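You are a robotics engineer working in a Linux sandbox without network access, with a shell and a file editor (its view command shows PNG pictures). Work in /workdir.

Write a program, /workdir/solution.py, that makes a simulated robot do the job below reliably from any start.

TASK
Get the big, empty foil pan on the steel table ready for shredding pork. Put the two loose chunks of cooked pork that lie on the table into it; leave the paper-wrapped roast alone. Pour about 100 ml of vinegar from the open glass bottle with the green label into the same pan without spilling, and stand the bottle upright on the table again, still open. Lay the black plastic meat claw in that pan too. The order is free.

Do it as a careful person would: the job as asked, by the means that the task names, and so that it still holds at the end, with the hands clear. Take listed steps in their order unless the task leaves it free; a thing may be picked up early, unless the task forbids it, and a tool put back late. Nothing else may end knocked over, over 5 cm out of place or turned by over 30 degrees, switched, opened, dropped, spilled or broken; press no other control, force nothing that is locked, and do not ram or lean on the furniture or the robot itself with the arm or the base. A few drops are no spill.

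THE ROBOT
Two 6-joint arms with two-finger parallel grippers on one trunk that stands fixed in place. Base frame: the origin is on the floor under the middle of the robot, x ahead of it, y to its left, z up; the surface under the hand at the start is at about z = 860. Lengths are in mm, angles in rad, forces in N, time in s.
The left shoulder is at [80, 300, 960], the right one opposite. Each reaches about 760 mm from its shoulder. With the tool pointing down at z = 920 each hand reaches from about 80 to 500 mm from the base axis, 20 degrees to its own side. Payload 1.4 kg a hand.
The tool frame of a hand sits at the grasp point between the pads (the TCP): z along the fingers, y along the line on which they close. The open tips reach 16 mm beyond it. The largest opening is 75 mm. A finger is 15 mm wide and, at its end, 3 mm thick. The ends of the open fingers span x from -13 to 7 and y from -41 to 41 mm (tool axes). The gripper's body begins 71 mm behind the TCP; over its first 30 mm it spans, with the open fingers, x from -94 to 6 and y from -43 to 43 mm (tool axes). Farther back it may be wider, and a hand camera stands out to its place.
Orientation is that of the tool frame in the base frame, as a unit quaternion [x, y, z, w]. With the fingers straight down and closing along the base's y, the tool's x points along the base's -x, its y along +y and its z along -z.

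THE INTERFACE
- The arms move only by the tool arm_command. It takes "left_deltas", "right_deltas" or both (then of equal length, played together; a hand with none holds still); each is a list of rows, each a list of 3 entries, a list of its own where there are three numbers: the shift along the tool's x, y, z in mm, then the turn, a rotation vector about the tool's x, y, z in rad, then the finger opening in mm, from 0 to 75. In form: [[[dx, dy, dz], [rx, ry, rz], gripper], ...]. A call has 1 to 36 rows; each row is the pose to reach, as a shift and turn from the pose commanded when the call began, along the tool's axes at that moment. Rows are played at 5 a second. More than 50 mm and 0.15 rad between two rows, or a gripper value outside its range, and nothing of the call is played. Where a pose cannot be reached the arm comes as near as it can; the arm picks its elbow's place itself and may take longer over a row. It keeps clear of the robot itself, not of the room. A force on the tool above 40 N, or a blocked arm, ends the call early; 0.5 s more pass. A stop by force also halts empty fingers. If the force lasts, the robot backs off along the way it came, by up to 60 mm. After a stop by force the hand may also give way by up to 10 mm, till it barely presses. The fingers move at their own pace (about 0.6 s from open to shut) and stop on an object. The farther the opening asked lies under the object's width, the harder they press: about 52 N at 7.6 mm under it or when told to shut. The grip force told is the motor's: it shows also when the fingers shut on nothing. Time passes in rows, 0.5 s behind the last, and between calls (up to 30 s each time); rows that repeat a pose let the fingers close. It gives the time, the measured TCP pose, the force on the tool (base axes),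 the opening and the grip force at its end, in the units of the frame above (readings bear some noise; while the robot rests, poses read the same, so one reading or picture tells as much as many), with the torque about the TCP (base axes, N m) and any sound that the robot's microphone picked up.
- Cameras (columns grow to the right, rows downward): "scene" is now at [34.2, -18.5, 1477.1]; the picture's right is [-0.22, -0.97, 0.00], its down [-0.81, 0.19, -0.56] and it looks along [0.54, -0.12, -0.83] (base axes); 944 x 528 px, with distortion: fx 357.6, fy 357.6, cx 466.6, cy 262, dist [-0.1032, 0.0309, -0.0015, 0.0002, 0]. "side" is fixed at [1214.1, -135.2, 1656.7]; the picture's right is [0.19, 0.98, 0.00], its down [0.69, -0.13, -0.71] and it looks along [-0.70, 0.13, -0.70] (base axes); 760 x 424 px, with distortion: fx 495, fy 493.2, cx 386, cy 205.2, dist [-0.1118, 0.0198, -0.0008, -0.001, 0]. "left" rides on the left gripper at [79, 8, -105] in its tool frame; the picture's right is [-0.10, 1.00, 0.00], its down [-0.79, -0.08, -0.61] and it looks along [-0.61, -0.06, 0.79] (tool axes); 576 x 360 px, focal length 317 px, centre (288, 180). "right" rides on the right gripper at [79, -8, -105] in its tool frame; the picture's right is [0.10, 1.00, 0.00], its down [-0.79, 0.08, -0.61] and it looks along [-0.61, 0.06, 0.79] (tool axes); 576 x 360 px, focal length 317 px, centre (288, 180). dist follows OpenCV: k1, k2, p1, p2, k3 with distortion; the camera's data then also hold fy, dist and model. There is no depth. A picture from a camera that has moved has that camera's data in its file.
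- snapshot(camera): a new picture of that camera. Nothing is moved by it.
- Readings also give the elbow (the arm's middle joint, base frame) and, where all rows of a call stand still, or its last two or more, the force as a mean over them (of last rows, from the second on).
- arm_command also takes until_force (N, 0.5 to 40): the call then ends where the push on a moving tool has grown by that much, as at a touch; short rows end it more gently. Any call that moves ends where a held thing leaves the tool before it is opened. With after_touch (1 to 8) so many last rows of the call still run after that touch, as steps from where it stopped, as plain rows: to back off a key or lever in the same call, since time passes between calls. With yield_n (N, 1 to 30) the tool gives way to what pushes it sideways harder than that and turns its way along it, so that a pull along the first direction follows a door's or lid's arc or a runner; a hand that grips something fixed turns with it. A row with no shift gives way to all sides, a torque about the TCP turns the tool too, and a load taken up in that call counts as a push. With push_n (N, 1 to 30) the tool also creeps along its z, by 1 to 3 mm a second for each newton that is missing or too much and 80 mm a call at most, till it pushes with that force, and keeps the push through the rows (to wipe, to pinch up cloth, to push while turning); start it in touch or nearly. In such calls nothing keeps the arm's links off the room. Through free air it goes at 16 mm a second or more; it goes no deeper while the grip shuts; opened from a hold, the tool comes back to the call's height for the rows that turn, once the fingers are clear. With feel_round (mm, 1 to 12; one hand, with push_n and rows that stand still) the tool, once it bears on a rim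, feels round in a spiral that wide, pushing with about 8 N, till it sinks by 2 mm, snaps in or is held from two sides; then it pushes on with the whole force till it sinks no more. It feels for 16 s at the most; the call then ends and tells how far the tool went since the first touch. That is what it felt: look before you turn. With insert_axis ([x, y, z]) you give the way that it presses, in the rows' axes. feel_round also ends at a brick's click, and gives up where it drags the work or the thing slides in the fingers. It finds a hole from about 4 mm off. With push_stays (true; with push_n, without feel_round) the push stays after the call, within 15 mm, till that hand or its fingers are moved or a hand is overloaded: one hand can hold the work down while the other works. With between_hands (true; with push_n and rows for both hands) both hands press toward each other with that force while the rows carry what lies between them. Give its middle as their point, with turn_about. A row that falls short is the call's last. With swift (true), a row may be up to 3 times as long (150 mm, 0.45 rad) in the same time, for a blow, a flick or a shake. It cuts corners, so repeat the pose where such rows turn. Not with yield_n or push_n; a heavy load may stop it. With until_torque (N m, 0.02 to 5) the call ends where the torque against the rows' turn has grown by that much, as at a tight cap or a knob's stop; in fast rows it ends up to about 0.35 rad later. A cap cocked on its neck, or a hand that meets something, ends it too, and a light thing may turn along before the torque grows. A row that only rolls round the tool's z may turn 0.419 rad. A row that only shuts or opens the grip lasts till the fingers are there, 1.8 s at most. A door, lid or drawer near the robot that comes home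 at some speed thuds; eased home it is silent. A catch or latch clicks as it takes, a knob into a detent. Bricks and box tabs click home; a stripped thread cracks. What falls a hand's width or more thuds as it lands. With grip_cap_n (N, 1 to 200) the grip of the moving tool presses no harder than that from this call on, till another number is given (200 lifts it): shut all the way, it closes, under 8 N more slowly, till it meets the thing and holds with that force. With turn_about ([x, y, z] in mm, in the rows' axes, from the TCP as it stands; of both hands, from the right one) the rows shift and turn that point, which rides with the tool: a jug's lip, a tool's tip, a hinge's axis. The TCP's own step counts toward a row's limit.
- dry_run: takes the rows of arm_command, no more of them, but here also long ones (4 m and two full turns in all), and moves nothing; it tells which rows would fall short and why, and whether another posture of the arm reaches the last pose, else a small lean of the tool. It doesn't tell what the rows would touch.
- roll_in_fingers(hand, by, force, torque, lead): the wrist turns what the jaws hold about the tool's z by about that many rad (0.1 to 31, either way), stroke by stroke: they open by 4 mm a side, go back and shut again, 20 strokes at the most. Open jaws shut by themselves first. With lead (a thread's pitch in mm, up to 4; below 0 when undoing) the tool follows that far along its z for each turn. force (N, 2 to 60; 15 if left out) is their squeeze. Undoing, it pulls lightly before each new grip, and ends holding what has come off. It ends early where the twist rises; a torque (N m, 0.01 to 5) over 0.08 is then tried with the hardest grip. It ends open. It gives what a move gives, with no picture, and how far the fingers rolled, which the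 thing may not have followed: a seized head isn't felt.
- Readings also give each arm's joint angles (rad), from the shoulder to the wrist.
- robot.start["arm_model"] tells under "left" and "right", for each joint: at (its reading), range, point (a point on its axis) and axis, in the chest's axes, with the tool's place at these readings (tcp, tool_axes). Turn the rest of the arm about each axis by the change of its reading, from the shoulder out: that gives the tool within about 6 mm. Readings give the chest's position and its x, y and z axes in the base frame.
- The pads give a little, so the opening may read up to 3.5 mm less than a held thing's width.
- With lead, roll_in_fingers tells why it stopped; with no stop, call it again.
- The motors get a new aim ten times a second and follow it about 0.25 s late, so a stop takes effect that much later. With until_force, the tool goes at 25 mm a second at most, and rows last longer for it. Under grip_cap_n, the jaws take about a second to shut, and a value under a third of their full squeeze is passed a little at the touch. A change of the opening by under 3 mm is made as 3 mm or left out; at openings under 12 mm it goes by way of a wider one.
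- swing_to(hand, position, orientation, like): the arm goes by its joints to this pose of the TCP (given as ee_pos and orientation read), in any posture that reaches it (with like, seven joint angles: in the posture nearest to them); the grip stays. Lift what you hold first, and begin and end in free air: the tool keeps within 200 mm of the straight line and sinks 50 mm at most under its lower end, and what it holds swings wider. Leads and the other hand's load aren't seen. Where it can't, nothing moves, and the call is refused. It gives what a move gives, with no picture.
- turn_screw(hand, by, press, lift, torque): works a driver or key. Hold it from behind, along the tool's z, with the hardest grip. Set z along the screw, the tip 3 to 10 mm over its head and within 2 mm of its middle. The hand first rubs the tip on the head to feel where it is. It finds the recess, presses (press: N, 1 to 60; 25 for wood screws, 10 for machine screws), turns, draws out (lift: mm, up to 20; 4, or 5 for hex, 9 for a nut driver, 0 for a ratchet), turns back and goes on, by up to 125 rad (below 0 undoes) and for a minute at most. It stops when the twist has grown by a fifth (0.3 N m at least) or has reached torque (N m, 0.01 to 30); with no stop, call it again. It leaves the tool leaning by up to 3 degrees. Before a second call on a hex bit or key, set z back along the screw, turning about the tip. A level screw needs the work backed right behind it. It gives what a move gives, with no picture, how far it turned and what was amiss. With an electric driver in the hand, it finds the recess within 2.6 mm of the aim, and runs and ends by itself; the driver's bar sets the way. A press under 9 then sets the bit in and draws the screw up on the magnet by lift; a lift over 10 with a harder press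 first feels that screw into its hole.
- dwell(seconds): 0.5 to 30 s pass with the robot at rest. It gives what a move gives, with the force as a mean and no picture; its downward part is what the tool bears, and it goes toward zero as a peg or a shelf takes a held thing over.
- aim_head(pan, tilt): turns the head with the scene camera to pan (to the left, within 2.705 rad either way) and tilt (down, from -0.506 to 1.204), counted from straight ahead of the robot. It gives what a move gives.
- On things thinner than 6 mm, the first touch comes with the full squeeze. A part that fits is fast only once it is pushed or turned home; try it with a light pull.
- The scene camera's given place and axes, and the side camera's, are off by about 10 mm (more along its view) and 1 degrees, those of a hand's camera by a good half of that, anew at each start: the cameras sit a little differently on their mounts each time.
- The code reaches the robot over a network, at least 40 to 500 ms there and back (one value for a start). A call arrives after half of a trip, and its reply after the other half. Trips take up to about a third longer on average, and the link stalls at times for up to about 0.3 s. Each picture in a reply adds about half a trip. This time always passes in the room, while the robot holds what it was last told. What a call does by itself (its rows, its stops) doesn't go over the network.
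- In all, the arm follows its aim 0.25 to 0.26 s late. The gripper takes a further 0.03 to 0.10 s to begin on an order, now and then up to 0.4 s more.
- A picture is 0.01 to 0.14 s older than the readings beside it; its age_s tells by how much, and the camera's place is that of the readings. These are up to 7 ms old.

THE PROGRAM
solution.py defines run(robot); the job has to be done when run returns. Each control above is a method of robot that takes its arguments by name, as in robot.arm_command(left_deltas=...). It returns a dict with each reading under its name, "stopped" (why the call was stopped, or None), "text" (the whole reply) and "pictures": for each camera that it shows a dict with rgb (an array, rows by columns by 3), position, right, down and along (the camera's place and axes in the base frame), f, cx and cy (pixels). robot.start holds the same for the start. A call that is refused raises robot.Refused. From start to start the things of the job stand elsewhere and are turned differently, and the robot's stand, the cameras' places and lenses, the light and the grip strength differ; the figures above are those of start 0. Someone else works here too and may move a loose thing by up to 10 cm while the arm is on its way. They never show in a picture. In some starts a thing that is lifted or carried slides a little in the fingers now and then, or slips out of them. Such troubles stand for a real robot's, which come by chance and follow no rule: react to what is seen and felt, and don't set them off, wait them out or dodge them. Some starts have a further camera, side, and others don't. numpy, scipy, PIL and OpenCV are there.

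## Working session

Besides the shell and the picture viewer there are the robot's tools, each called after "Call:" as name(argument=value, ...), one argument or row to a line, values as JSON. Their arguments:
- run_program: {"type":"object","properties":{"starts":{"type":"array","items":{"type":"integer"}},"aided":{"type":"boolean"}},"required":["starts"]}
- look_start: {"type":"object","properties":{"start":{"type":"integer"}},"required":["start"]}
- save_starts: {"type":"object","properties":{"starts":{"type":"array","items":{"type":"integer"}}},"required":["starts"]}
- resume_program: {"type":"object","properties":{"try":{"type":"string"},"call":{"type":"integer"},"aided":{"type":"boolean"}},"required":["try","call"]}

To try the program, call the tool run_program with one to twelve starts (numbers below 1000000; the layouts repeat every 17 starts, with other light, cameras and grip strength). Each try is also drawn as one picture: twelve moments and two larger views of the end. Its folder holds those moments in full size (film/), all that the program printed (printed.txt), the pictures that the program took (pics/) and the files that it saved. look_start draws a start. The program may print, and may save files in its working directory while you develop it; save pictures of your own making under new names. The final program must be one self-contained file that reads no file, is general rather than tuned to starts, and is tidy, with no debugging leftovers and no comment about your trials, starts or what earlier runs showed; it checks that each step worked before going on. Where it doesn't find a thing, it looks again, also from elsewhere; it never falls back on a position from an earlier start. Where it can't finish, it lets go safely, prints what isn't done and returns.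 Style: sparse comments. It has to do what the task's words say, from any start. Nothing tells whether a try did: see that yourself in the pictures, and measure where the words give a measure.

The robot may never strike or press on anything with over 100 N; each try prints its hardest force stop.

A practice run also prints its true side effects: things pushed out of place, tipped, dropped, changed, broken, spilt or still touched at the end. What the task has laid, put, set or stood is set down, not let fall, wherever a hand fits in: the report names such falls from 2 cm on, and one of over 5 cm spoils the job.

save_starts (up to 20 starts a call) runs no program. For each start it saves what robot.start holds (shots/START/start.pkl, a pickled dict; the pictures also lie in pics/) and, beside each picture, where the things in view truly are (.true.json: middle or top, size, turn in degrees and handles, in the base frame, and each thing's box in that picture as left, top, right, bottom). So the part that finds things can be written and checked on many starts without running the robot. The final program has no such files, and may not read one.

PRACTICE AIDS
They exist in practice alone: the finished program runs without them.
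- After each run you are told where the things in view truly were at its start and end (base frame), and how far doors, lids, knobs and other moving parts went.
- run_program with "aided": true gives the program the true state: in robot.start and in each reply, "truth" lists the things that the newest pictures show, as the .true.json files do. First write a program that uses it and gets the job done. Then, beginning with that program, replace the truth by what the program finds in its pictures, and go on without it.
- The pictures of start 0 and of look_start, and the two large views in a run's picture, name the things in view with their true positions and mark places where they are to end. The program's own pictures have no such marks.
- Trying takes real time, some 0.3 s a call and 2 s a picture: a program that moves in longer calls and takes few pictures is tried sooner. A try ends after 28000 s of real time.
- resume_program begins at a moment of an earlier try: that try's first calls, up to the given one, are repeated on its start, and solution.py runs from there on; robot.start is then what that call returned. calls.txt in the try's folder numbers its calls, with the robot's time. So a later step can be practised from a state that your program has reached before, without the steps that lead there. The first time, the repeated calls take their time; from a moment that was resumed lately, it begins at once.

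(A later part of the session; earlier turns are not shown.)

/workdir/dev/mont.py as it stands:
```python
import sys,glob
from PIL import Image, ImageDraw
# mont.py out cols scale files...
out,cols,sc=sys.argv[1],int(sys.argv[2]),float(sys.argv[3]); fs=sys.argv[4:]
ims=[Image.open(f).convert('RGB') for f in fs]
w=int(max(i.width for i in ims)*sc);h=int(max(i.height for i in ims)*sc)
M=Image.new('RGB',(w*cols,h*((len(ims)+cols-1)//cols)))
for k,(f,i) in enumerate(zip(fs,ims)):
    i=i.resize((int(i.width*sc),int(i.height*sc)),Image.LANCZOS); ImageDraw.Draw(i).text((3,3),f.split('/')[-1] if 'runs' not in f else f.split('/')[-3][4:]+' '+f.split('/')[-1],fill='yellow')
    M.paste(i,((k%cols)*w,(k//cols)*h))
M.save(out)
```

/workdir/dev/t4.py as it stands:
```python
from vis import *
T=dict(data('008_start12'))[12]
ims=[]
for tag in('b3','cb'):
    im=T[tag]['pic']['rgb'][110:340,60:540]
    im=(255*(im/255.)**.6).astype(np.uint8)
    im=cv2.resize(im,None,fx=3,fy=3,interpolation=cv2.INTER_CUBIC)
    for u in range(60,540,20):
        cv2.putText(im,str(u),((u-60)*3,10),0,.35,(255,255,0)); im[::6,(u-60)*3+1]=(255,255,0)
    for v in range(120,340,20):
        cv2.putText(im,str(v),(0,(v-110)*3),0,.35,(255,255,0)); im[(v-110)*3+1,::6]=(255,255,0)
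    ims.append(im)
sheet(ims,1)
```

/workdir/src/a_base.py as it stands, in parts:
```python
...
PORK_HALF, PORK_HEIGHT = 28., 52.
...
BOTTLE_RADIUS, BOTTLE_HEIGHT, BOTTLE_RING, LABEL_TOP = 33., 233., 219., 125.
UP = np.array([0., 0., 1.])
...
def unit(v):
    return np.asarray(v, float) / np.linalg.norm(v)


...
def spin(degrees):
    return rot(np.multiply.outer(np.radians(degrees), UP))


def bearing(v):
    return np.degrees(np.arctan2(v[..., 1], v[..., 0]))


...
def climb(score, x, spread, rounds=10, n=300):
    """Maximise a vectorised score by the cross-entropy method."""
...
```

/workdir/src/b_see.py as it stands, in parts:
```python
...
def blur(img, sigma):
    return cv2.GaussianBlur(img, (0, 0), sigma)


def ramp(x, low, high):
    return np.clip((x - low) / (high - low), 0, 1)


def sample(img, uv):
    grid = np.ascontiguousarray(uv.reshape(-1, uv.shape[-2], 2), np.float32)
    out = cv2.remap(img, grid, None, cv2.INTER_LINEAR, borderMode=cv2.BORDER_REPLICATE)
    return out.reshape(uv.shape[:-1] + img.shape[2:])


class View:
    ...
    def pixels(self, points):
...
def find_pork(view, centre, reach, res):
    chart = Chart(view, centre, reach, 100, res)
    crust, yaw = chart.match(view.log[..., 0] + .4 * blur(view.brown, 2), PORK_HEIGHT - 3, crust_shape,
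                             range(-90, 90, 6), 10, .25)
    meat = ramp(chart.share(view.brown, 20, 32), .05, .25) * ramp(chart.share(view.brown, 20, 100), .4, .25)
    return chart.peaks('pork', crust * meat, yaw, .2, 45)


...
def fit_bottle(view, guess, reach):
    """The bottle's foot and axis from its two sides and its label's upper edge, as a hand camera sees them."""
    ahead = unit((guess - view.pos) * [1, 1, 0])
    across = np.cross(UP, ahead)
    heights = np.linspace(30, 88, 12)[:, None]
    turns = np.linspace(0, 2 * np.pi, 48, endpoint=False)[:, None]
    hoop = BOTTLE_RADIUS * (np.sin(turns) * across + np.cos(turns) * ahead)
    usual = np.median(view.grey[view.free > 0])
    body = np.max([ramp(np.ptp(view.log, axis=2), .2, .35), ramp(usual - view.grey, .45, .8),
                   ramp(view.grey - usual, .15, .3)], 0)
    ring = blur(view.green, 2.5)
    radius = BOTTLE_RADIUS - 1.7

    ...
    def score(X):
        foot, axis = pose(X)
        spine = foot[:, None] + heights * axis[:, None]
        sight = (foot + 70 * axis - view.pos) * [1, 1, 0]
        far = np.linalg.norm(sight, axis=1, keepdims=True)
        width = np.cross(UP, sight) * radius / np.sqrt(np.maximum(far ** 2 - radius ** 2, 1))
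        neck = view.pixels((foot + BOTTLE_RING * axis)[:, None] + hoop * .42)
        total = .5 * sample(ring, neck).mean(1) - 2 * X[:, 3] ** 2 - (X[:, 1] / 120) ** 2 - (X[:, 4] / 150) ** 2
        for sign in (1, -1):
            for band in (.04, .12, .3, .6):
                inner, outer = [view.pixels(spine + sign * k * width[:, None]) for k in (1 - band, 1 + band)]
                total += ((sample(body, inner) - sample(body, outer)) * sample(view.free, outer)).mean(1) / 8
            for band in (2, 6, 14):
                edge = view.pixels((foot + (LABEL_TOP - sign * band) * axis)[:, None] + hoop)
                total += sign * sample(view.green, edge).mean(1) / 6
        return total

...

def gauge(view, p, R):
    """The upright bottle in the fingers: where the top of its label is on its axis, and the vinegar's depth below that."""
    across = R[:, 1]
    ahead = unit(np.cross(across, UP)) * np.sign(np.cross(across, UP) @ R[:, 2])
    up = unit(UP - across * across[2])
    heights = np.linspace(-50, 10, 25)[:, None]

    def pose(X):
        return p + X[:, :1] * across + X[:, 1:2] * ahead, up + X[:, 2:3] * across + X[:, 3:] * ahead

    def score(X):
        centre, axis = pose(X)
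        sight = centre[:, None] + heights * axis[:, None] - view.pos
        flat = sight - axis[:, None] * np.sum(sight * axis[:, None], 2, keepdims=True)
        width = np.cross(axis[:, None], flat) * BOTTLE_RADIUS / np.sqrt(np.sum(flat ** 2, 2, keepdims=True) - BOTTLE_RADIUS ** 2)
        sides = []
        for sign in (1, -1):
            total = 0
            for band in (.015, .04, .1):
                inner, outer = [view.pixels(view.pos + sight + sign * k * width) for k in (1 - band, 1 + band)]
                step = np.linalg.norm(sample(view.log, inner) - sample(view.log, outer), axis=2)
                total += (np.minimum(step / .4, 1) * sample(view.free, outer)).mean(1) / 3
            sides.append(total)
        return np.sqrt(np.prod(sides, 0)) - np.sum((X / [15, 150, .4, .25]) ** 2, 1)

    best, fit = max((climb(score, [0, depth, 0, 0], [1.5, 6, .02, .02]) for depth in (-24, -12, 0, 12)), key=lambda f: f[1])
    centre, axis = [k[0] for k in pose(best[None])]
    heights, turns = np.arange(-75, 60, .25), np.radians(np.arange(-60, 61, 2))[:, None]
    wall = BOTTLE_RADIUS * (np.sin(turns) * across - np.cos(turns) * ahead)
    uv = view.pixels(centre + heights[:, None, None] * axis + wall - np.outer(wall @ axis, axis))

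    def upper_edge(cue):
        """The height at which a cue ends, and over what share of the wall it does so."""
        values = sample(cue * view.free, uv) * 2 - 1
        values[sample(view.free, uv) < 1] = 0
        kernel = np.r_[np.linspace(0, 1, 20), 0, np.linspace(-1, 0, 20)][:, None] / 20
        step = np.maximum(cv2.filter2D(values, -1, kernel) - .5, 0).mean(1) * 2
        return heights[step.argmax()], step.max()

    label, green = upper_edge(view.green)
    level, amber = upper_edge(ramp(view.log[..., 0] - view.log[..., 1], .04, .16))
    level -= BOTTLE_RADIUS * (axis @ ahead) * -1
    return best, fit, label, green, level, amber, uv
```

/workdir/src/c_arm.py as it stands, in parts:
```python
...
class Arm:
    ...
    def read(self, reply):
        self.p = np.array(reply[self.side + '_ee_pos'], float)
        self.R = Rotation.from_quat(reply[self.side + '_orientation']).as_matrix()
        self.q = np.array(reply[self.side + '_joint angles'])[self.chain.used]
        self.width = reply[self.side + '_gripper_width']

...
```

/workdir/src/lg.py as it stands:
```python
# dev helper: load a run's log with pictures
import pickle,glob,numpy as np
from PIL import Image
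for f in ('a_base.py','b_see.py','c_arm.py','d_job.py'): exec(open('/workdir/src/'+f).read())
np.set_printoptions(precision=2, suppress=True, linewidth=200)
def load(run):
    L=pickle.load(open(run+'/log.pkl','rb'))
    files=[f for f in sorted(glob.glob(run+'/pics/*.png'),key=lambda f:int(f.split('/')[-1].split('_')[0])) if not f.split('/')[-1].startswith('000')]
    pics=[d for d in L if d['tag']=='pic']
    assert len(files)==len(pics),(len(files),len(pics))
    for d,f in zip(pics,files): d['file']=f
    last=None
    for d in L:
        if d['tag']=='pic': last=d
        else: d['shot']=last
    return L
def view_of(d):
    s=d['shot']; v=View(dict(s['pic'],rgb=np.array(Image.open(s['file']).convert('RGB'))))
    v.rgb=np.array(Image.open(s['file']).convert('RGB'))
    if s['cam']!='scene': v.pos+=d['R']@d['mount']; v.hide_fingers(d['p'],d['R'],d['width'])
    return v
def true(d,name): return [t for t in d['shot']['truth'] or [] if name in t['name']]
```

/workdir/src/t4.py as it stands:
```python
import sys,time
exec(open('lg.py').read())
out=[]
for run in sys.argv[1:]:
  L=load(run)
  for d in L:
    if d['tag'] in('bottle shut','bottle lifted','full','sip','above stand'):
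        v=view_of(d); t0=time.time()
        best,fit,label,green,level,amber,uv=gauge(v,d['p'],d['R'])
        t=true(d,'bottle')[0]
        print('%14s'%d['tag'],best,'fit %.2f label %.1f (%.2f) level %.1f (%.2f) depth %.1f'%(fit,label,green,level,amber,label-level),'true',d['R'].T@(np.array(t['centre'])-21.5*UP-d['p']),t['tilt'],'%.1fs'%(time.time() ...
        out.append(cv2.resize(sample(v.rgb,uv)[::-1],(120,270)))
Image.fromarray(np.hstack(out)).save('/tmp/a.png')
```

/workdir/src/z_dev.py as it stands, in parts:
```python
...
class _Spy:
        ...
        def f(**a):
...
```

```bash
cd /workdir/src; python - <<'EOF'
s=open('b_see.py').read()
s=s[:s.index('def gauge(')]
s+='''def gauge(view, p, R):
    """The upright bottle in the fingers: where the top of its label is on its axis, and the vinegar's depth below that."""
    across = R[:, 1]
    up = unit(UP - across * across[2])
    ahead = unit(R[:, 2] - up * (up @ R[:, 2]))
    heights = np.linspace(-55, 5, 25)[:, None]
    unlike = {}
    for sign in (1, -1):
        beside = p + heights[:15, None] * up + sign * np.linspace(46, 60, 20)[:, None] * across
        backdrop = np.median(sample(view.log, view.pixels(beside)), (0, 1))
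        unlike[sign] = ramp(np.linalg.norm(view.log - backdrop, axis=2), .12, .4).astype(np.float32)

    def pose(X):
        return p + X[:, :1] * across + X[:, 1:2] * ahead, up + X[:, 2:3] * across + X[:, 3:] * ahead

    def score(X):
        centre, axis = pose(X)
        sight = centre[:, None] + heights * axis[:, None] - view.pos
        flat = sight - axis[:, None] * np.sum(sight * axis[:, None], 2, keepdims=True)
        width = np.cross(axis[:, None], flat) / np.sqrt(np.sum(flat ** 2, 2, keepdims=True) / BOTTLE_RADIUS ** 2 - 1)
        width *= np.sign(np.cross(up, ahead) @ across)
        total = -np.sum((X / [8, 100, .4, .25]) ** 2, 1)
        for sign in (1, -1):
            for band in (.015, .04, .1):
                inner, outer = [view.pixels(view.pos + sight + sign * k * width) for k in (1 - band, 1 + band)]
                total += ((sample(unlike[sign], inner) - sample(unlike[sign], outer)) * sample(view.free, outer)).mean(1) / 6
        return total

    best, fit = max((climb(score, [0, depth, 0, 0], [1.5, 6, .02, .02]) for depth in (-24, -12, 0)), key=lambda f: f[1])
    centre, axis = [k[0] for k in pose(best[None])]
    heights, turns = np.arange(-75, 60, .25), np.radians(np.arange(-60, 61, 2))[:, None]
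    wall = BOTTLE_RADIUS * (np.sin(turns) * across - np.cos(turns) * ahead)
    uv = view.pixels(centre + heights[:, None, None] * axis + wall - np.outer(wall @ axis, axis))

    def upper_edge(cue):
        """The height at which a cue ends, and over what share of the wall it does so."""
        values = (sample(cue, uv) - .5) * sample(view.free, uv)
        kernel = np.r_[np.linspace(0, 1, 24), 0, np.linspace(-1, 0, 24)][:, None] / 12
        step = ramp(cv2.filter2D(values, -1, kernel), .5, 1).mean(1)
        return heights[step.argmax()], step.max()

    label, green = upper_edge(view.green)
    level, amber = upper_edge(ramp(view.log[..., 0] - view.log[..., 1], .04, .12))
    level -= BOTTLE_RADIUS * ahead @ axis * 0
    return best, fit, label, green, level, amber, uv
'''
open('b_see.py','w').write(s)
EOF
python t4.py ../runs/009_start0
```

```text
   bottle shut [-0.32 -5.57 -0.01 -0.01] fit 0.58 label 16.5 (0.04) level -8.2 (0.27) depth 24.8 true [17.67 -0.11 -0.55] 0 0.2s
 bottle lifted [-0.38 -5.43 -0.    0.  ] fit 0.68 label 17.0 (0.03) level -8.5 (0.25) depth 25.5 true [20.38  0.51  0.3 ] 2 0.2s
          full [-0.67 -5.76 -0.   -0.  ] fit 0.72 label 16.5 (0.04) level -8.8 (0.30) depth 25.2 true [19.8   0.53  0.41] 2 0.2s
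           sip [-0.74 -5.7  -0.   -0.  ] fit 0.72 label 16.8 (0.03) level -8.8 (0.30) depth 25.5 true [20.05  0.25  0.96] 2 0.2s
           sip [-0.52 -6.02 -0.   -0.01] fit 0.73 label 16.8 (0.03) level -8.2 (0.29) depth 25.0 true [19.98 -0.68  0.48] 2 0.2s
           sip [-0.47 -7.44  0.01  0.  ] fit 0.71 label 14.5 (0.04) level -11.2 (0.31) depth 25.8 true [23.77  0.94 -3.25] 2 0.2s
           sip [-0.66 -7.75  0.   -0.01] fit 0.71 label 14.5 (0.04) level -10.8 (0.31) depth 25.2 true [23.09 -0.27 -2.  ] 2 0.2s
           sip [-0.61 -8.62  0.01 -0.01] fit 0.72 label 14.0 (0.03) level -10.8 (0.31) depth 24.8 true [23.57 -0.19 -2.86] 2 0.2s
           sip [-0.74 -7.99  0.01 -0.01] fit 0.71 label 14.5 (0.03) level -11.0 (0.30) depth 25.5 true [23.71  0.42 -2.57] 2 0.2s
           sip [-0.64 -9.96 -0.02 -0.02] fit 0.71 label 12.2 (0.03) level -13.2 (0.34) depth 25.5 true [26.28 -0.2  -4.83] 2 0.2s
           sip [ -1.3  -10.3   -0.01  -0.  ] fit 0.57 label 11.0 (0.02) level -32.8 (0.52) depth 43.8 true [28.9  -1.22 -5.81] 3 0.2s
           sip [ -1.14 -15.65  -0.01   0.01] fit 0.48 label -34.2 (0.00) level -45.5 (0.56) depth 11.2 true [ 33.01  -1.27 -10.  ] 1 0.2s
   above stand [  0.09 -17.05  -0.    -0.  ] fit 0.48 label -75.0 (0.00) level -45.8 (0.49) depth -29.2 true [32.95 -1.9  -9.22] 1 0.2s
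```

View /tmp/a.png

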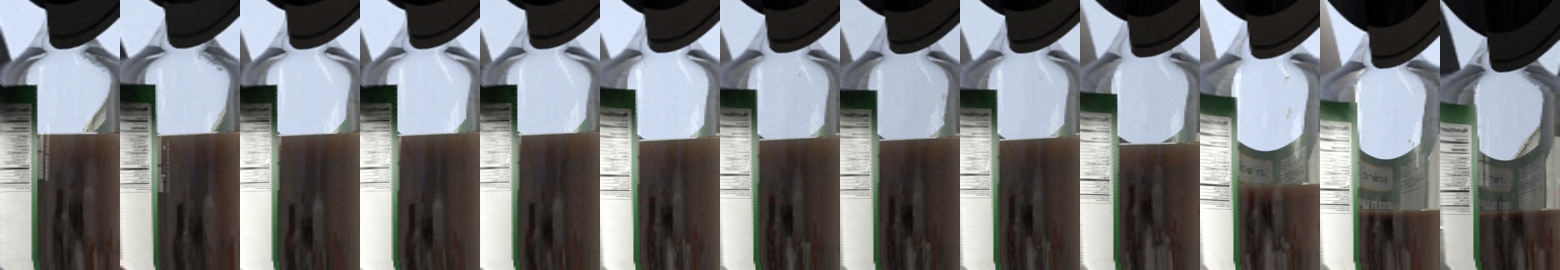

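```bash
cd /workdir/src; sed -i 's/values = (sample(cue, uv) - .5) \* sample(view.free, uv)/values = sample(cue, uv) - .5/' b_see.py; python t4.py ../runs/009_start0; python - <<'EOF'
exec(open('lg.py').read())
L=load('../runs/009_start0')
for d in L:
    if d['tag']=='tilted': print(d['a'], d['last']['left_ft_torque'], d['last']['left_force'], d['q'].round(3), true(d,'bottle')[0]['foot_top_z'])
print([d for d in L if d['tag']=='tilted'][-2]['last']['text'])
print([d for d in L if d['tag']=='tilted'][-2]['last'].keys())
EOF
```

```text
   bottle shut [-0.32 -5.57 -0.01 -0.01] fit 0.58 label 16.5 (0.17) level -8.0 (0.30) depth 24.5 true [17.67 -0.11 -0.55] 0 0.2s
 bottle lifted [-0.38 -5.43 -0.    0.  ] fit 0.68 label 17.0 (0.20) level -8.5 (0.25) depth 25.5 true [20.38  0.51  0.3 ] 2 0.2s
          full [-0.67 -5.76 -0.   -0.  ] fit 0.72 label 16.5 (0.15) level -8.5 (0.30) depth 25.0 true [19.8   0.53  0.41] 2 0.2s
           sip [-0.74 -5.7  -0.   -0.  ] fit 0.72 label 16.5 (0.16) level -8.5 (0.30) depth 25.0 true [20.05  0.25  0.96] 2 0.2s
           sip [-0.52 -6.02 -0.   -0.01] fit 0.73 label 16.5 (0.16) level -8.2 (0.30) depth 24.8 true [19.98 -0.68  0.48] 2 0.2s
           sip [-0.47 -7.44  0.01  0.  ] fit 0.71 label 14.5 (0.21) level -11.2 (0.31) depth 25.8 true [23.77  0.94 -3.25] 2 0.2s
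           sip [-0.66 -7.75  0.   -0.01] fit 0.71 label 14.5 (0.20) level -10.8 (0.31) depth 25.2 true [23.09 -0.27 -2.  ] 2 0.2s
           sip [-0.61 -8.62  0.01 -0.01] fit 0.72 label 14.0 (0.21) level -10.8 (0.31) depth 24.8 true [23.57 -0.19 -2.86] 2 0.2s
           sip [-0.74 -7.99  0.01 -0.01] fit 0.71 label 14.5 (0.20) level -11.0 (0.30) depth 25.5 true [23.71  0.42 -2.57] 2 0.2s
           sip [-0.64 -9.96 -0.02 -0.02] fit 0.71 label 12.8 (0.23) level -13.0 (0.38) depth 25.8 true [26.28 -0.2  -4.83] 2 0.2s
           sip [ -1.3  -10.3   -0.01  -0.  ] fit 0.57 label 11.8 (0.22) level -32.8 (0.52) depth 44.5 true [28.9  -1.22 -5.81] 3 0.2s
           sip [ -1.14 -15.65  -0.01   0.01] fit 0.48 label 8.5 (0.21) level -45.5 (0.56) depth 54.0 true [ 33.01  -1.27 -10.  ] 1 0.2s
   above stand [  0.09 -17.05  -0.    -0.  ] fit 0.48 label 7.5 (0.22) level -45.8 (0.49) depth 53.2 true [32.95 -1.9  -9.22] 1 0.2s
[76.0] [0.12, -0.14, 0.05] [-0.7, 0.2, -3.7] [ 0.39  0.38  1.73 -0.1   0.62  0.9 ] [962.0, 1127.0]
[np.float64(79.0)] [0.1, -0.16, 0.06] [-0.7, -0.1, -3.9] [ 0.39  0.39  1.73 -0.1   0.62  0.95] [968.0, 1124.0]
[np.float64(81.80281282430737)] [0.09, -0.16, 0.03] [0.9, -0.2, -4.4] [ 0.39  0.39  1.74 -0.11  0.62  0.99] [969.0, 1115.0]
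[np.float64(84.80281282430737)] [0.08, -0.19, 0.05] [-1.0, 0.0, -5.0] [ 0.38  0.39  1.74 -0.11  0.61  1.04] [975.0, 1110.0]
[np.float64(87.69930237872747)] [0.07, -0.19, 0.05] [-0.2, -1.5, -3.9] [ 0.38  0.39  1.75 -0.12  0.62  1.1 ] [981.0, 1105.0]
[np.float64(90.69930237872747)] [0.09, -0.14, 0.06] [0.2, 0.6, -4.4] [ 0.38  0.39  1.75 -0.12  0.61  1.14] [988.0, 1103.0]
[np.float64(93.69930237872747)] [0.07, -0.19, 0.05] [-1.9, -0.2, -5.1] [ 0.38  0.4   1.76 -0.13  0.61  1.2 ] [990.0, 1098.0]
[np.float64(96.69930237872747)] [0.07, -0.11, 0.08] [1.3, -0.9, -4.1] [ 0.38  0.4   1.76 -0.15  0.61  1.26] [997.0, 1092.0]
[np.float64(97.56782047507701)] [0.09, -0.12, 0.03] [0.5, -0.1, -4.0] [ 0.38  0.4   1.77 -0.13  0.61  1.26] [998.0, 1090.0]
time: 344.4
left_ee_pos: [443.1, -24.5, 1044.2]
left_orientation: [-0.097, 0.784, -0.612, 0.037]
left_force: [1.3, -0.9, -4.1]
left_mean force: [0.24, -0.28, -3.63]
left_ft_torque: [0.07, -0.11, 0.08]
left_gripper_width: 62.6
left_finger_force: 48.0
left_joint angles: [0.377, 0.403, 0.0, 1.763, -0.147, 0.609, 1.257]
left_elbow: [174.9, 253.8, 1203.0]
right_ee_pos: [199.5, -499.6, 1020.8]
right_orientation: [0.458, 0.879, -0.06, 0.116]
right_force: [0.2, 0.5, -0.5]
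right_mean force: [-0.14, 0.16, -0.14]
right_ft_torque: [0.01, -0.02, -0.05]
right_gripper_width: 39.1
right_finger_force: 0.0
right_joint angles: [-0.962, -0.169, 0.0, 1.805, 1.244, 1.569, -0.002]
right_elbow: [45.9, -279.9, 1220.0]
left joints allow a turn about the tool's z of: [3.316, -0.698]
chest position: [0.2, -0.0, 960.0]
chest axes: [[1.0, 0.0, -0.0001], [0.0, 1.0, 0.0], [0.0001, 0.0, 1.0]]
head pan, tilt: [0.0, 0.852]
dict_keys(['stopped', 'text', 'time', 'left_ee_pos', 'left_orientation', 'left_force', 'left_mean force', 'left_ft_torque', 'left_gripper_width', 'left_finger_force', 'left_joint angles', 'left_elbow', 'right_ee_pos', 'right_orientation', 'right_force', 'right_mean force', 'right_ft_torque', 'right_gripper_width', 'right_finger_force', 'right_joint angles', 'right_elbow', "left joints allow a turn about the tool's z of", 'chest position', 'chest axes', 'head pan, tilt', 'truth'])
```

```bash
cd /workdir/runs/009_start0/pics; python ../../../dev/mont.py /tmp/a.png 3 1.1 009_right.png 015_right.png 019_right.png 051_right.png 055_right.png 061_right.png
```

```text
(no output)
```

View /tmp/a.png

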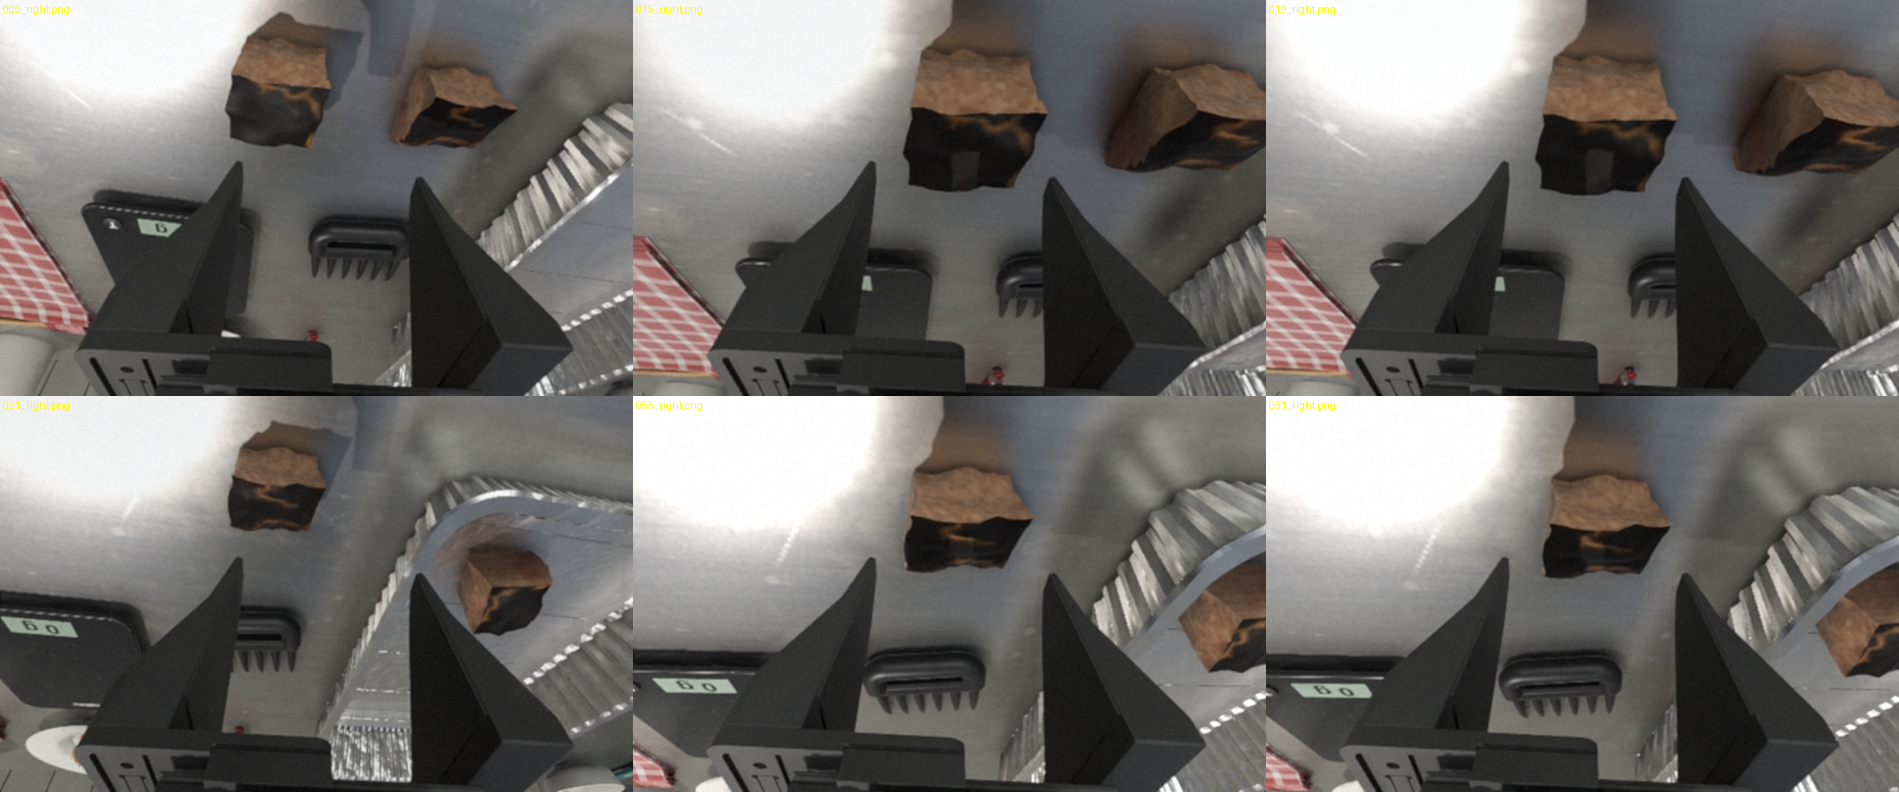

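```bash
cd /workdir/src; cat test_hand.py; cat ../dev/vis.py | head -30; python test_hand.py b 2>&1 | tail -40
```

```text
import sys,time,pickle; sys.path.insert(0,'../dev')
from vis import data,sheet
exec(open('a_base.py').read()+open('b_see.py').read())
np.set_printoptions(precision=2,suppress=True)
def draw(im,v,P,c=(255,255,0)):
    for q in v.pixels(P).reshape(-1,2): cv2.circle(im,(int(round(q[0])),int(round(q[1]))),1,c,-1)
out={k:[] for k in 'bpc'}
for s,T in data():
    S=pickle.load(open(f'../shots/{s}/start.pkl','rb')); sh={}
    for side,tag in(('left','b1'),('right','p0a')):
        v=View(T[tag]['pic']); sh[side]=camera_shift(v,(v.grey+View(S['pictures'][side]).grey)/2,T[tag]['p'],T[tag]['R'])
    for tag in T:
        if 'scene' in tag or tag[0] not in sys.argv[1]: continue
        d=T[tag]; v=View(d['pic']); v.pos=v.pos+d['R']@sh['left' if tag[0]=='b' else 'right']; v.hide_fingers(d['p'],d['R'],75)
        im=d['pic']['rgb'].copy(); im[v.free==0,1]//=2; t=time.time()
        if tag[0]=='b':
            c=np.array([t for t in T['scene']['truth'] if 'bottle' in t['name']][0]['centre']); c[2]=TABLE
            f,a,fit=fit_bottle(v,c+[10,-15,0],40); e=(f+95*a-c-95*UP)@d['R']; print(s,tag,(f+95*a-c-95*UP).round(0),np.degrees(a[:2]).round(1),round(fit,2),round(time.time()-t,2))
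            th=np.linspace(0,6.28,40)[:,None]; e1=unit(np.cross(a,[1,0,0])); e2=np.cross(a,e1)
            for h,r in((0,33),(LABEL_TOP,33),(BOTTLE_RING,14)): draw(im,v,f+h*a+r*(np.cos(th)*e1+np.sin(th)*e2))
        elif tag[0]=='p':
            F=find_pork(v,d['p'][:2],80,1.25); print(s,tag,[(f.at[:2].round(0),f.yaw,round(f.score,2)) for f in F],[t['centre'][:2] for t in d['truth'] if 'pork' in t['name']],round(time.time()-t,2))
            for f in F: draw(im,v,f.at+path([[21,25,49],[-21,25,49],[-21,-25,49],[21,-25,49],[21,25,49]],40)@spin(f.yaw).T)
        else:
            F=find_claw(v,d['p'][:2],60,1.25,range(-20,30,2)); print(s,tag,[(f.at[:2].round(0),f.yaw,round(f.score,2)) for f in F],[t['handles'] for t in d['truth'] if 'claw' in t['name']],round(time.time()-t,2))
            X,Y=np.meshgrid(np.arange(-15,120,1.5),np.arange(-65,65,1.5)); m=claw_shape(X,Y).astype(np.uint8); m=(m-cv2.erode(m,np.ones((2,2))))+(cv2.dilate(m,np.ones((2,2)))-m)>0
            for f in F[:1]: draw(im,v,f.at+np.c_[X[m],Y[m],X[m]*0+14][::2]@spin(f.yaw).T)
        out[tag[0]].append(cv2.resize(im[:300,88:488],None,fx=.75,fy=.75,interpolation=cv2.INTER_AREA))
for k in out:
    if out[k]: sheet(out[k],6,f'/tmp/{k}.png')
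from lib import *
import glob
TABLE=860.
class View:
    def __init__(s, pic):
        s.rgb = np.asarray(pic['rgb']); s.pos = np.array(pic['position'], float)
        s.axes = np.array([pic['right'], pic['down'], pic['along']], float)
        s.K = np.array([[pic['f'], 0, pic['cx']], [0, pic.get('fy', pic['f']), pic['cy']], [0, 0, 1.]])
        s.dist = np.array(pic.get('dist', np.zeros(5)), float)
    def pixels(s, P):
        c = (np.asarray(P, float) - s.pos) @ s.axes.T
        z = np.maximum(c[..., 2], 1.); x, y = c[..., 0] / z, c[..., 1] / z
        r = np.minimum(x * x + y * y, 4); k1, k2, p1, p2, k3 = s.dist
        x, y = x * k + 2 * p1 * x * y + p2 * (r + 2 * x * x), y * k + p1 * (r + 2 * y * y) + 2 * p2 * x * y
        return np.stack([x * s.K[0, 0] + s.K[0, 2], y * s.K[1, 1] + s.K[1, 2]], -1)
    def rays(s, uv):
        n = cv2.undistortPoints(np.array(uv, float).reshape(-1, 1, 2), s.K, s.dist)[:, 0]
        return np.c_[n, np.ones(len(n))] @ s.axes
    def plane(s, img, z, lo, hi, res):
        X, Y = np.meshgrid(np.arange(lo[0], hi[0], res), np.arange(lo[1], hi[1], res), indexing='ij')
        uv = s.pixels(np.dstack([X, Y, X * 0 + z])).astype(np.float32)
        return cv2.remap(img, uv, None, cv2.INTER_LINEAR)
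def data(pat='008_*'):
    for f in sorted(glob.glob(f'/workdir/runs/{pat}/data.pkl'),key=lambda f:int(f.split('start')[1].split('/')[0])):
        yield int(f.split('start')[1].split('/')[0]),pickle.load(open(f,'rb'))
def sheet(ims,cols,out='/tmp/a.png'):
    h=max(i.shape[0] for i in ims);w=max(i.shape[1] for i in ims)
    M=np.zeros((h*((len(ims)+cols-1)//cols),w*cols,3),np.uint8)
    for k,i in enumerate(ims):
0 b1 [  6. -12.  10.] [-1.   0.4] 1.03 0.8
0 b2 [ 0. -8.  9.] [ 0.  -1.1] 1.02 0.83
0 b3 [-5. -1.  2.] [-0.7 -1.1] 0.92 0.81
2 b1 [4. 3. 5.] [0.4 0.1] 1.07 0.84
2 b2 [-1.  1. 18.] [-0.8  1.2] 0.92 0.8
2 b3 [-4. -0. 11.] [1.  0.1] 0.9 0.79
3 b1 [ 4. -3. -3.] [ 5.6 -2.6] 1.05 0.8
3 b2 [ 4. -2.  8.] [3.3 0.9] 0.9 0.8
3 b3 [ 3. -1. 15.] [2. 2.] 0.87 0.83
5 b1 [ 13. -26. -17.] [ 1.4 -1.2] 1.07 0.8
5 b2 [ 22. -21. -10.] [ 3.3 -3.1] 0.85 0.82
5 b3 [14. -8.  3.] [ 3.2 -3.4] 0.67 0.82
7 b1 [  7. -17. -26.] [ 8.1 -1. ] 0.97 0.84
7 b2 [ 15. -12. -16.] [6.4 2.1] 0.84 0.82
7 b3 [20. -7. -6.] [7.  0.7] 0.85 0.83
8 b1 [6. 7. 3.] [-3.2 -3.9] 1.0 0.83
8 b2 [ 3.  2. 11.] [-1.3 -5.7] 0.98 0.84
8 b3 [-1.  1.  8.] [-3.3 -2.9] 0.94 0.82
9 b1 [14. -8.  5.] [ 0.3 -0.9] 1.14 0.85
9 b2 [13. -9. 13.] [ 2.6 -2.3] 1.06 0.82
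9 b3 [-2. -1.  2.] [ 1.5 -1.6] 0.79 0.81
10 b1 [ 7. -6. 14.] [-2.  -3.9] 1.1 0.84
10 b2 [-2. -4. 17.] [-2.1 -4.5] 0.96 0.85
10 b3 [-8. -1. 10.] [-4.  -1.8] 0.89 0.85
12 b1 [ 2. -2.  7.] [ 1.  -5.3] 1.06 0.85
12 b2 [-1. -3. 10.] [ 0.9 -4.6] 0.9 0.8
12 b3 [-7.  3. 14.] [-2.9  2.3] 0.94 0.85
14 b1 [ 8. -1. 10.] [ 2.4 -3.5] 1.0 0.81
14 b2 [ 3. -2. 18.] [ 3.1 -4.4] 0.94 0.83
14 b3 [-2. -1. 16.] [ 1.  -1.3] 0.89 0.83
16 b1 [3. 5. 3.] [ 2.8 -1.5] 1.04 0.83
16 b2 [ 2. -2. 13.] [ 4.5 -2.5] 0.96 0.85
16 b3 [-5. -1.  7.] [1.2 0.8] 0.93 0.82
29 b1 [ 2. -5.  7.] [ 0.5 -3.2] 0.95 0.82
29 b2 [-4. -2. 11.] [ 0.9 -4.1] 0.87 0.85
29 b3 [-5. -2.  9.] [-0.8 -1.9] 0.94 0.8
```

```bash
cd /workdir/src; cat > t5.py <<'EOF'
import sys
exec(open('lg.py').read())
out=[]
for run in sys.argv[1:]:
  for d in load(run):
    if d['tag']=='bottle':
        v=view_of(d); f,a,fit=d['a']; im=cv2.resize(v.rgb,None,fx=2,fy=2)
        th=np.linspace(0,6.28,40)[:,None]; e1=unit(np.cross(a,[1,0,0])); e2=np.cross(a,e1)
        for h,r in((0,33),(LABEL_TOP,33),(BOTTLE_RING,14)):
            for q in v.pixels(f+h*a+r*(np.cos(th)*e1+np.sin(th)*e2))*2+.5: cv2.circle(im,(int(round(q[0])),int(round(q[1]))),1,(255,255,0),-1)
        out.append(im[:,400:760])
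Image.fromarray(np.hstack(out)).save('/tmp/a.png')
EOF
python t5.py ../runs/009_start0
```

```text
(no output)
```

View /tmp/a.png

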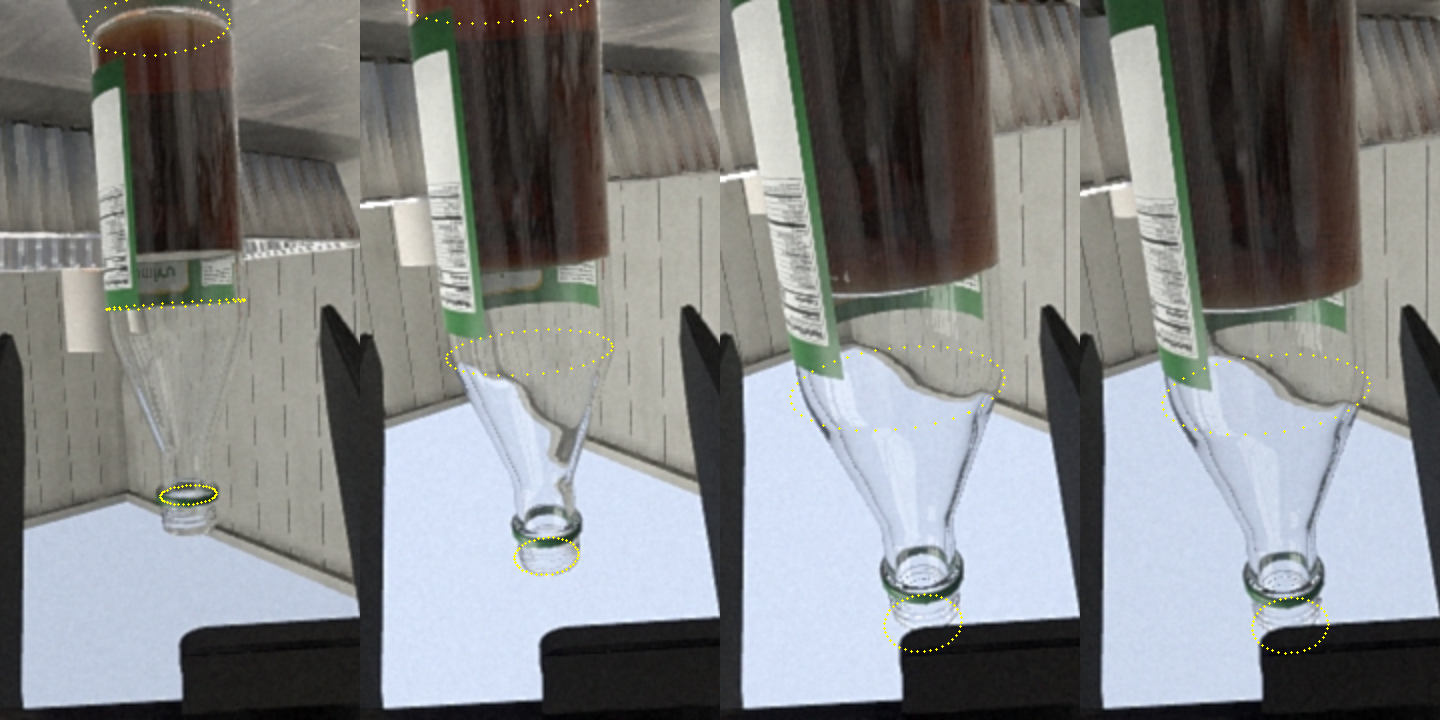

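```bash
cd /workdir/src; python - <<'EOF'
s=open('b_see.py').read()
s=s.replace("""        spine = foot[:, None] + heights * axis[:, None]
""","""        spine = foot[:, None] + (heights - X[:, None, 4:]) * axis[:, None]
""").replace("heights = np.linspace(30, 88, 12)[:, None]","heights = np.linspace(35, 95, 12)[:, None]")
s=s[:s.index('def gauge(')]
s+='''def gauge(view, p, R):
    """How high over the TCP the label and the vinegar end on the upright bottle in the fingers; nan where unseen."""
    across = R[:, 1]
    up = unit(UP - across * across[2])
    ahead = np.cross(across, up)
    heights = np.linspace(-55, 5, 25)[:, None]
    unlike = {}
    for sign in (1, -1):
        beside = p + heights[:15, None] * up + sign * np.linspace(46, 60, 20)[:, None] * across
        backdrop = np.median(sample(view.log, view.pixels(beside)), (0, 1))
        unlike[sign] = ramp(np.linalg.norm(view.log - backdrop, axis=2), .12, .4)

    def pose(X):
        return (p + X[:, :1] * across + X[:, 1:2] * ahead)[:, None], (up + X[:, 2:3] * across + X[:, 3:] * ahead)[:, None]

    def score(X):
        centre, axis = pose(X)
        spine = centre + heights * axis
        width = np.cross(axis, spine - view.pos)
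        width /= np.sqrt(np.sum(width ** 2, 2, keepdims=True) / BOTTLE_RADIUS ** 2 - 1)
        total = -np.sum((X / [8, 100, .4, .25]) ** 2, 1)
        for sign in (1, -1):
            for band in (.015, .04, .1):
                inner, outer = [view.pixels(spine + sign * k * width) for k in (1 - band, 1 + band)]
                step = sample(unlike[sign], inner) - sample(unlike[sign], outer)
                total += (step * sample(view.free, outer)).mean(1) / 6
        return total

    best, fit = max((climb(score, [0, depth, 0, 0], [1.5, 6, .02, .02]) for depth in (-24, -12, 0)), key=lambda f: f[1])
    centre, axis = [k[0, 0] for k in pose(best[None])]
    rise, turns = np.arange(-75, 60, .25), np.radians(np.arange(-60, 61, 2))[:, None]
    wall = BOTTLE_RADIUS * (np.sin(turns) * across - np.cos(turns) * ahead)

    def upper_edge(cue, hoop, least):
        values = sample(cue, view.pixels(centre + rise[:, None, None] * axis + hoop)) - .5
        kernel = np.r_[np.linspace(0, 1, 24), 0, np.linspace(-1, 0, 24)][:, None] / 12
        step = ramp(cv2.filter2D(values, -1, kernel), .5, 1).mean(1)
        note('gauge', best, fit, rise[step.argmax()], step.max())
        return rise[step.argmax()] if fit > .2 and step.max() > least else np.nan

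    amber = ramp(view.log[..., 0] - view.log[..., 1], .04, .12)
    return (upper_edge(view.green, wall - np.outer(wall @ axis, axis), .03),
            upper_edge(amber, wall - np.outer(wall @ UP, axis), .06))


def centre_pork(view, pork):
    """A top that slopes away looks short, so go by the crust's near edge."""
    axes = spin(pork.yaw + 90 * np.round((bearing(pork.at - view.pos) - pork.yaw) / 90))
    x = np.arange(-42, 6, .5)
    grid = np.stack(np.meshgrid(x, np.arange(-18, 19, 3.), [PORK_HEIGHT - 3]), -1)[:, :, 0]
    red = blur(sample(view.log[..., 0], view.pixels(pork.at + grid @ axes.T)), 3).mean(0)
    return pork._replace(at=pork.at + axes[:, 0] * np.clip(x[np.diff(red).argmin()] + PORK_HALF, 0, 15))
'''
open('b_see.py','w').write(s)
EOF
cat > t4.py <<'EOF'
import sys,time
exec(open('lg.py').read())
def note(*a): print(*[np.round(x,2) for x in a[1:]],end=' | ')
for run in sys.argv[1:]:
  L=load(run)
  for d in L:
    if d['tag'] in('bottle shut','full','sip','above stand'):
        a,b=gauge(view_of(d),d['p'],d['R']); print(d['tag'],a-b)
    if d['tag']=='spot' and d['a'][0][0]=='pork':
        v=view_of(d); f=find_pork(v,d['a'][0][1][:2],40,1.25)[0]; print(f.at,centre_pork(v,f).at)
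EOF
python t4.py ../runs/009_start0; python test_hand.py b | awk '{print}' | grep b3
```

```text
[ 446.25 -387.5   860.  ] [ 446.25 -387.5   860.  ]
[ 442.5 -387.5  860. ] [ 442.5 -387.5  860. ]
[ 442.5  -386.25  860.  ] [ 442.5  -386.25  860.  ]
[ 428.75 -261.25  860.  ] [ 438.25 -261.25  860.  ]
[ 426.25 -263.75  860.  ] [ 434.25 -263.75  860.  ]
[ 426.25 -262.5   860.  ] [ 434.75 -262.5   860.  ]
[-0.32 -5.51 -0.01 -0.01] 0.58 16.5 0.17 | [-0.32 -5.51 -0.01 -0.01] 0.58 -8.5 0.24 | bottle shut 25.0
[-0.67 -5.78 -0.   -0.  ] 0.72 16.5 0.15 | [-0.67 -5.78 -0.   -0.  ] 0.72 -8.5 0.33 | full 25.0
[-0.74 -5.7  -0.   -0.  ] 0.72 16.5 0.16 | [-0.74 -5.7  -0.   -0.  ] 0.72 -8.5 0.32 | sip 25.0
[-0.56 -5.98 -0.   -0.01] 0.73 16.75 0.16 | [-0.56 -5.98 -0.   -0.01] 0.73 -8.5 0.31 | sip 25.25
[-0.49 -7.43  0.01  0.  ] 0.71 14.5 0.21 | [-0.49 -7.43  0.01  0.  ] 0.71 -11.0 0.34 | sip 25.5
[-0.66 -7.81  0.   -0.01] 0.71 14.5 0.2 | [-0.66 -7.81  0.   -0.01] 0.71 -10.75 0.33 | sip 25.25
[-0.6  -8.67  0.01 -0.01] 0.72 14.0 0.2 | [-0.6  -8.67  0.01 -0.01] 0.72 -11.0 0.33 | sip 25.0
[-0.75 -7.95  0.01 -0.  ] 0.71 14.5 0.2 | [-0.75 -7.95  0.01 -0.  ] 0.71 -10.75 0.33 | sip 25.25
[ -0.64 -10.02  -0.02  -0.02] 0.71 12.75 0.23 | [ -0.64 -10.02  -0.02  -0.02] 0.71 -13.75 0.33 | sip 26.5
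[ -1.34 -10.29  -0.01  -0.  ] 0.57 11.75 0.22 | [ -1.34 -10.29  -0.01  -0.  ] 0.57 -32.5 0.47 | sip 44.25
[ -1.13 -15.73  -0.01   0.01] 0.48 8.5 0.21 | [ -1.13 -15.73  -0.01   0.01] 0.48 -45.0 0.5 | sip 53.5
[  0.1  -17.05  -0.    -0.  ] 0.48 7.5 0.22 | [  0.1  -17.05  -0.    -0.  ] 0.48 -45.5 0.45 | above stand 53.0
0 b3 [-4. -3.  9.] [ 0.6 -2.8] 0.9 0.93
2 b3 [-4.  0.  9.] [0.2 0.7] 0.85 0.98
3 b3 [ 3. -2. -1.] [ 3.5 -0.1] 0.87 0.87
5 b3 [11. -6. -6.] [ 0.3 -1.2] 0.65 0.87
7 b3 [20. -7. -8.] [6.8 1.6] 0.83 0.89
8 b3 [-1.  1.  9.] [-2.7 -3.3] 0.91 0.97
9 b3 [-2. -1.  2.] [ 1.6 -1.2] 0.76 0.87
10 b3 [-8. -1. 10.] [-3.7 -2. ] 0.89 0.88
12 b3 [-6.  1.  3.] [-1.3 -1.8] 0.9 0.97
14 b3 [-3. -0.  8.] [-1.4  0.6] 0.82 0.84
16 b3 [-5. -1.  6.] [0.8 1.1] 0.9 0.84
29 b3 [-5. -1.  3.] [-1.9 -0.5] 0.94 0.83
```

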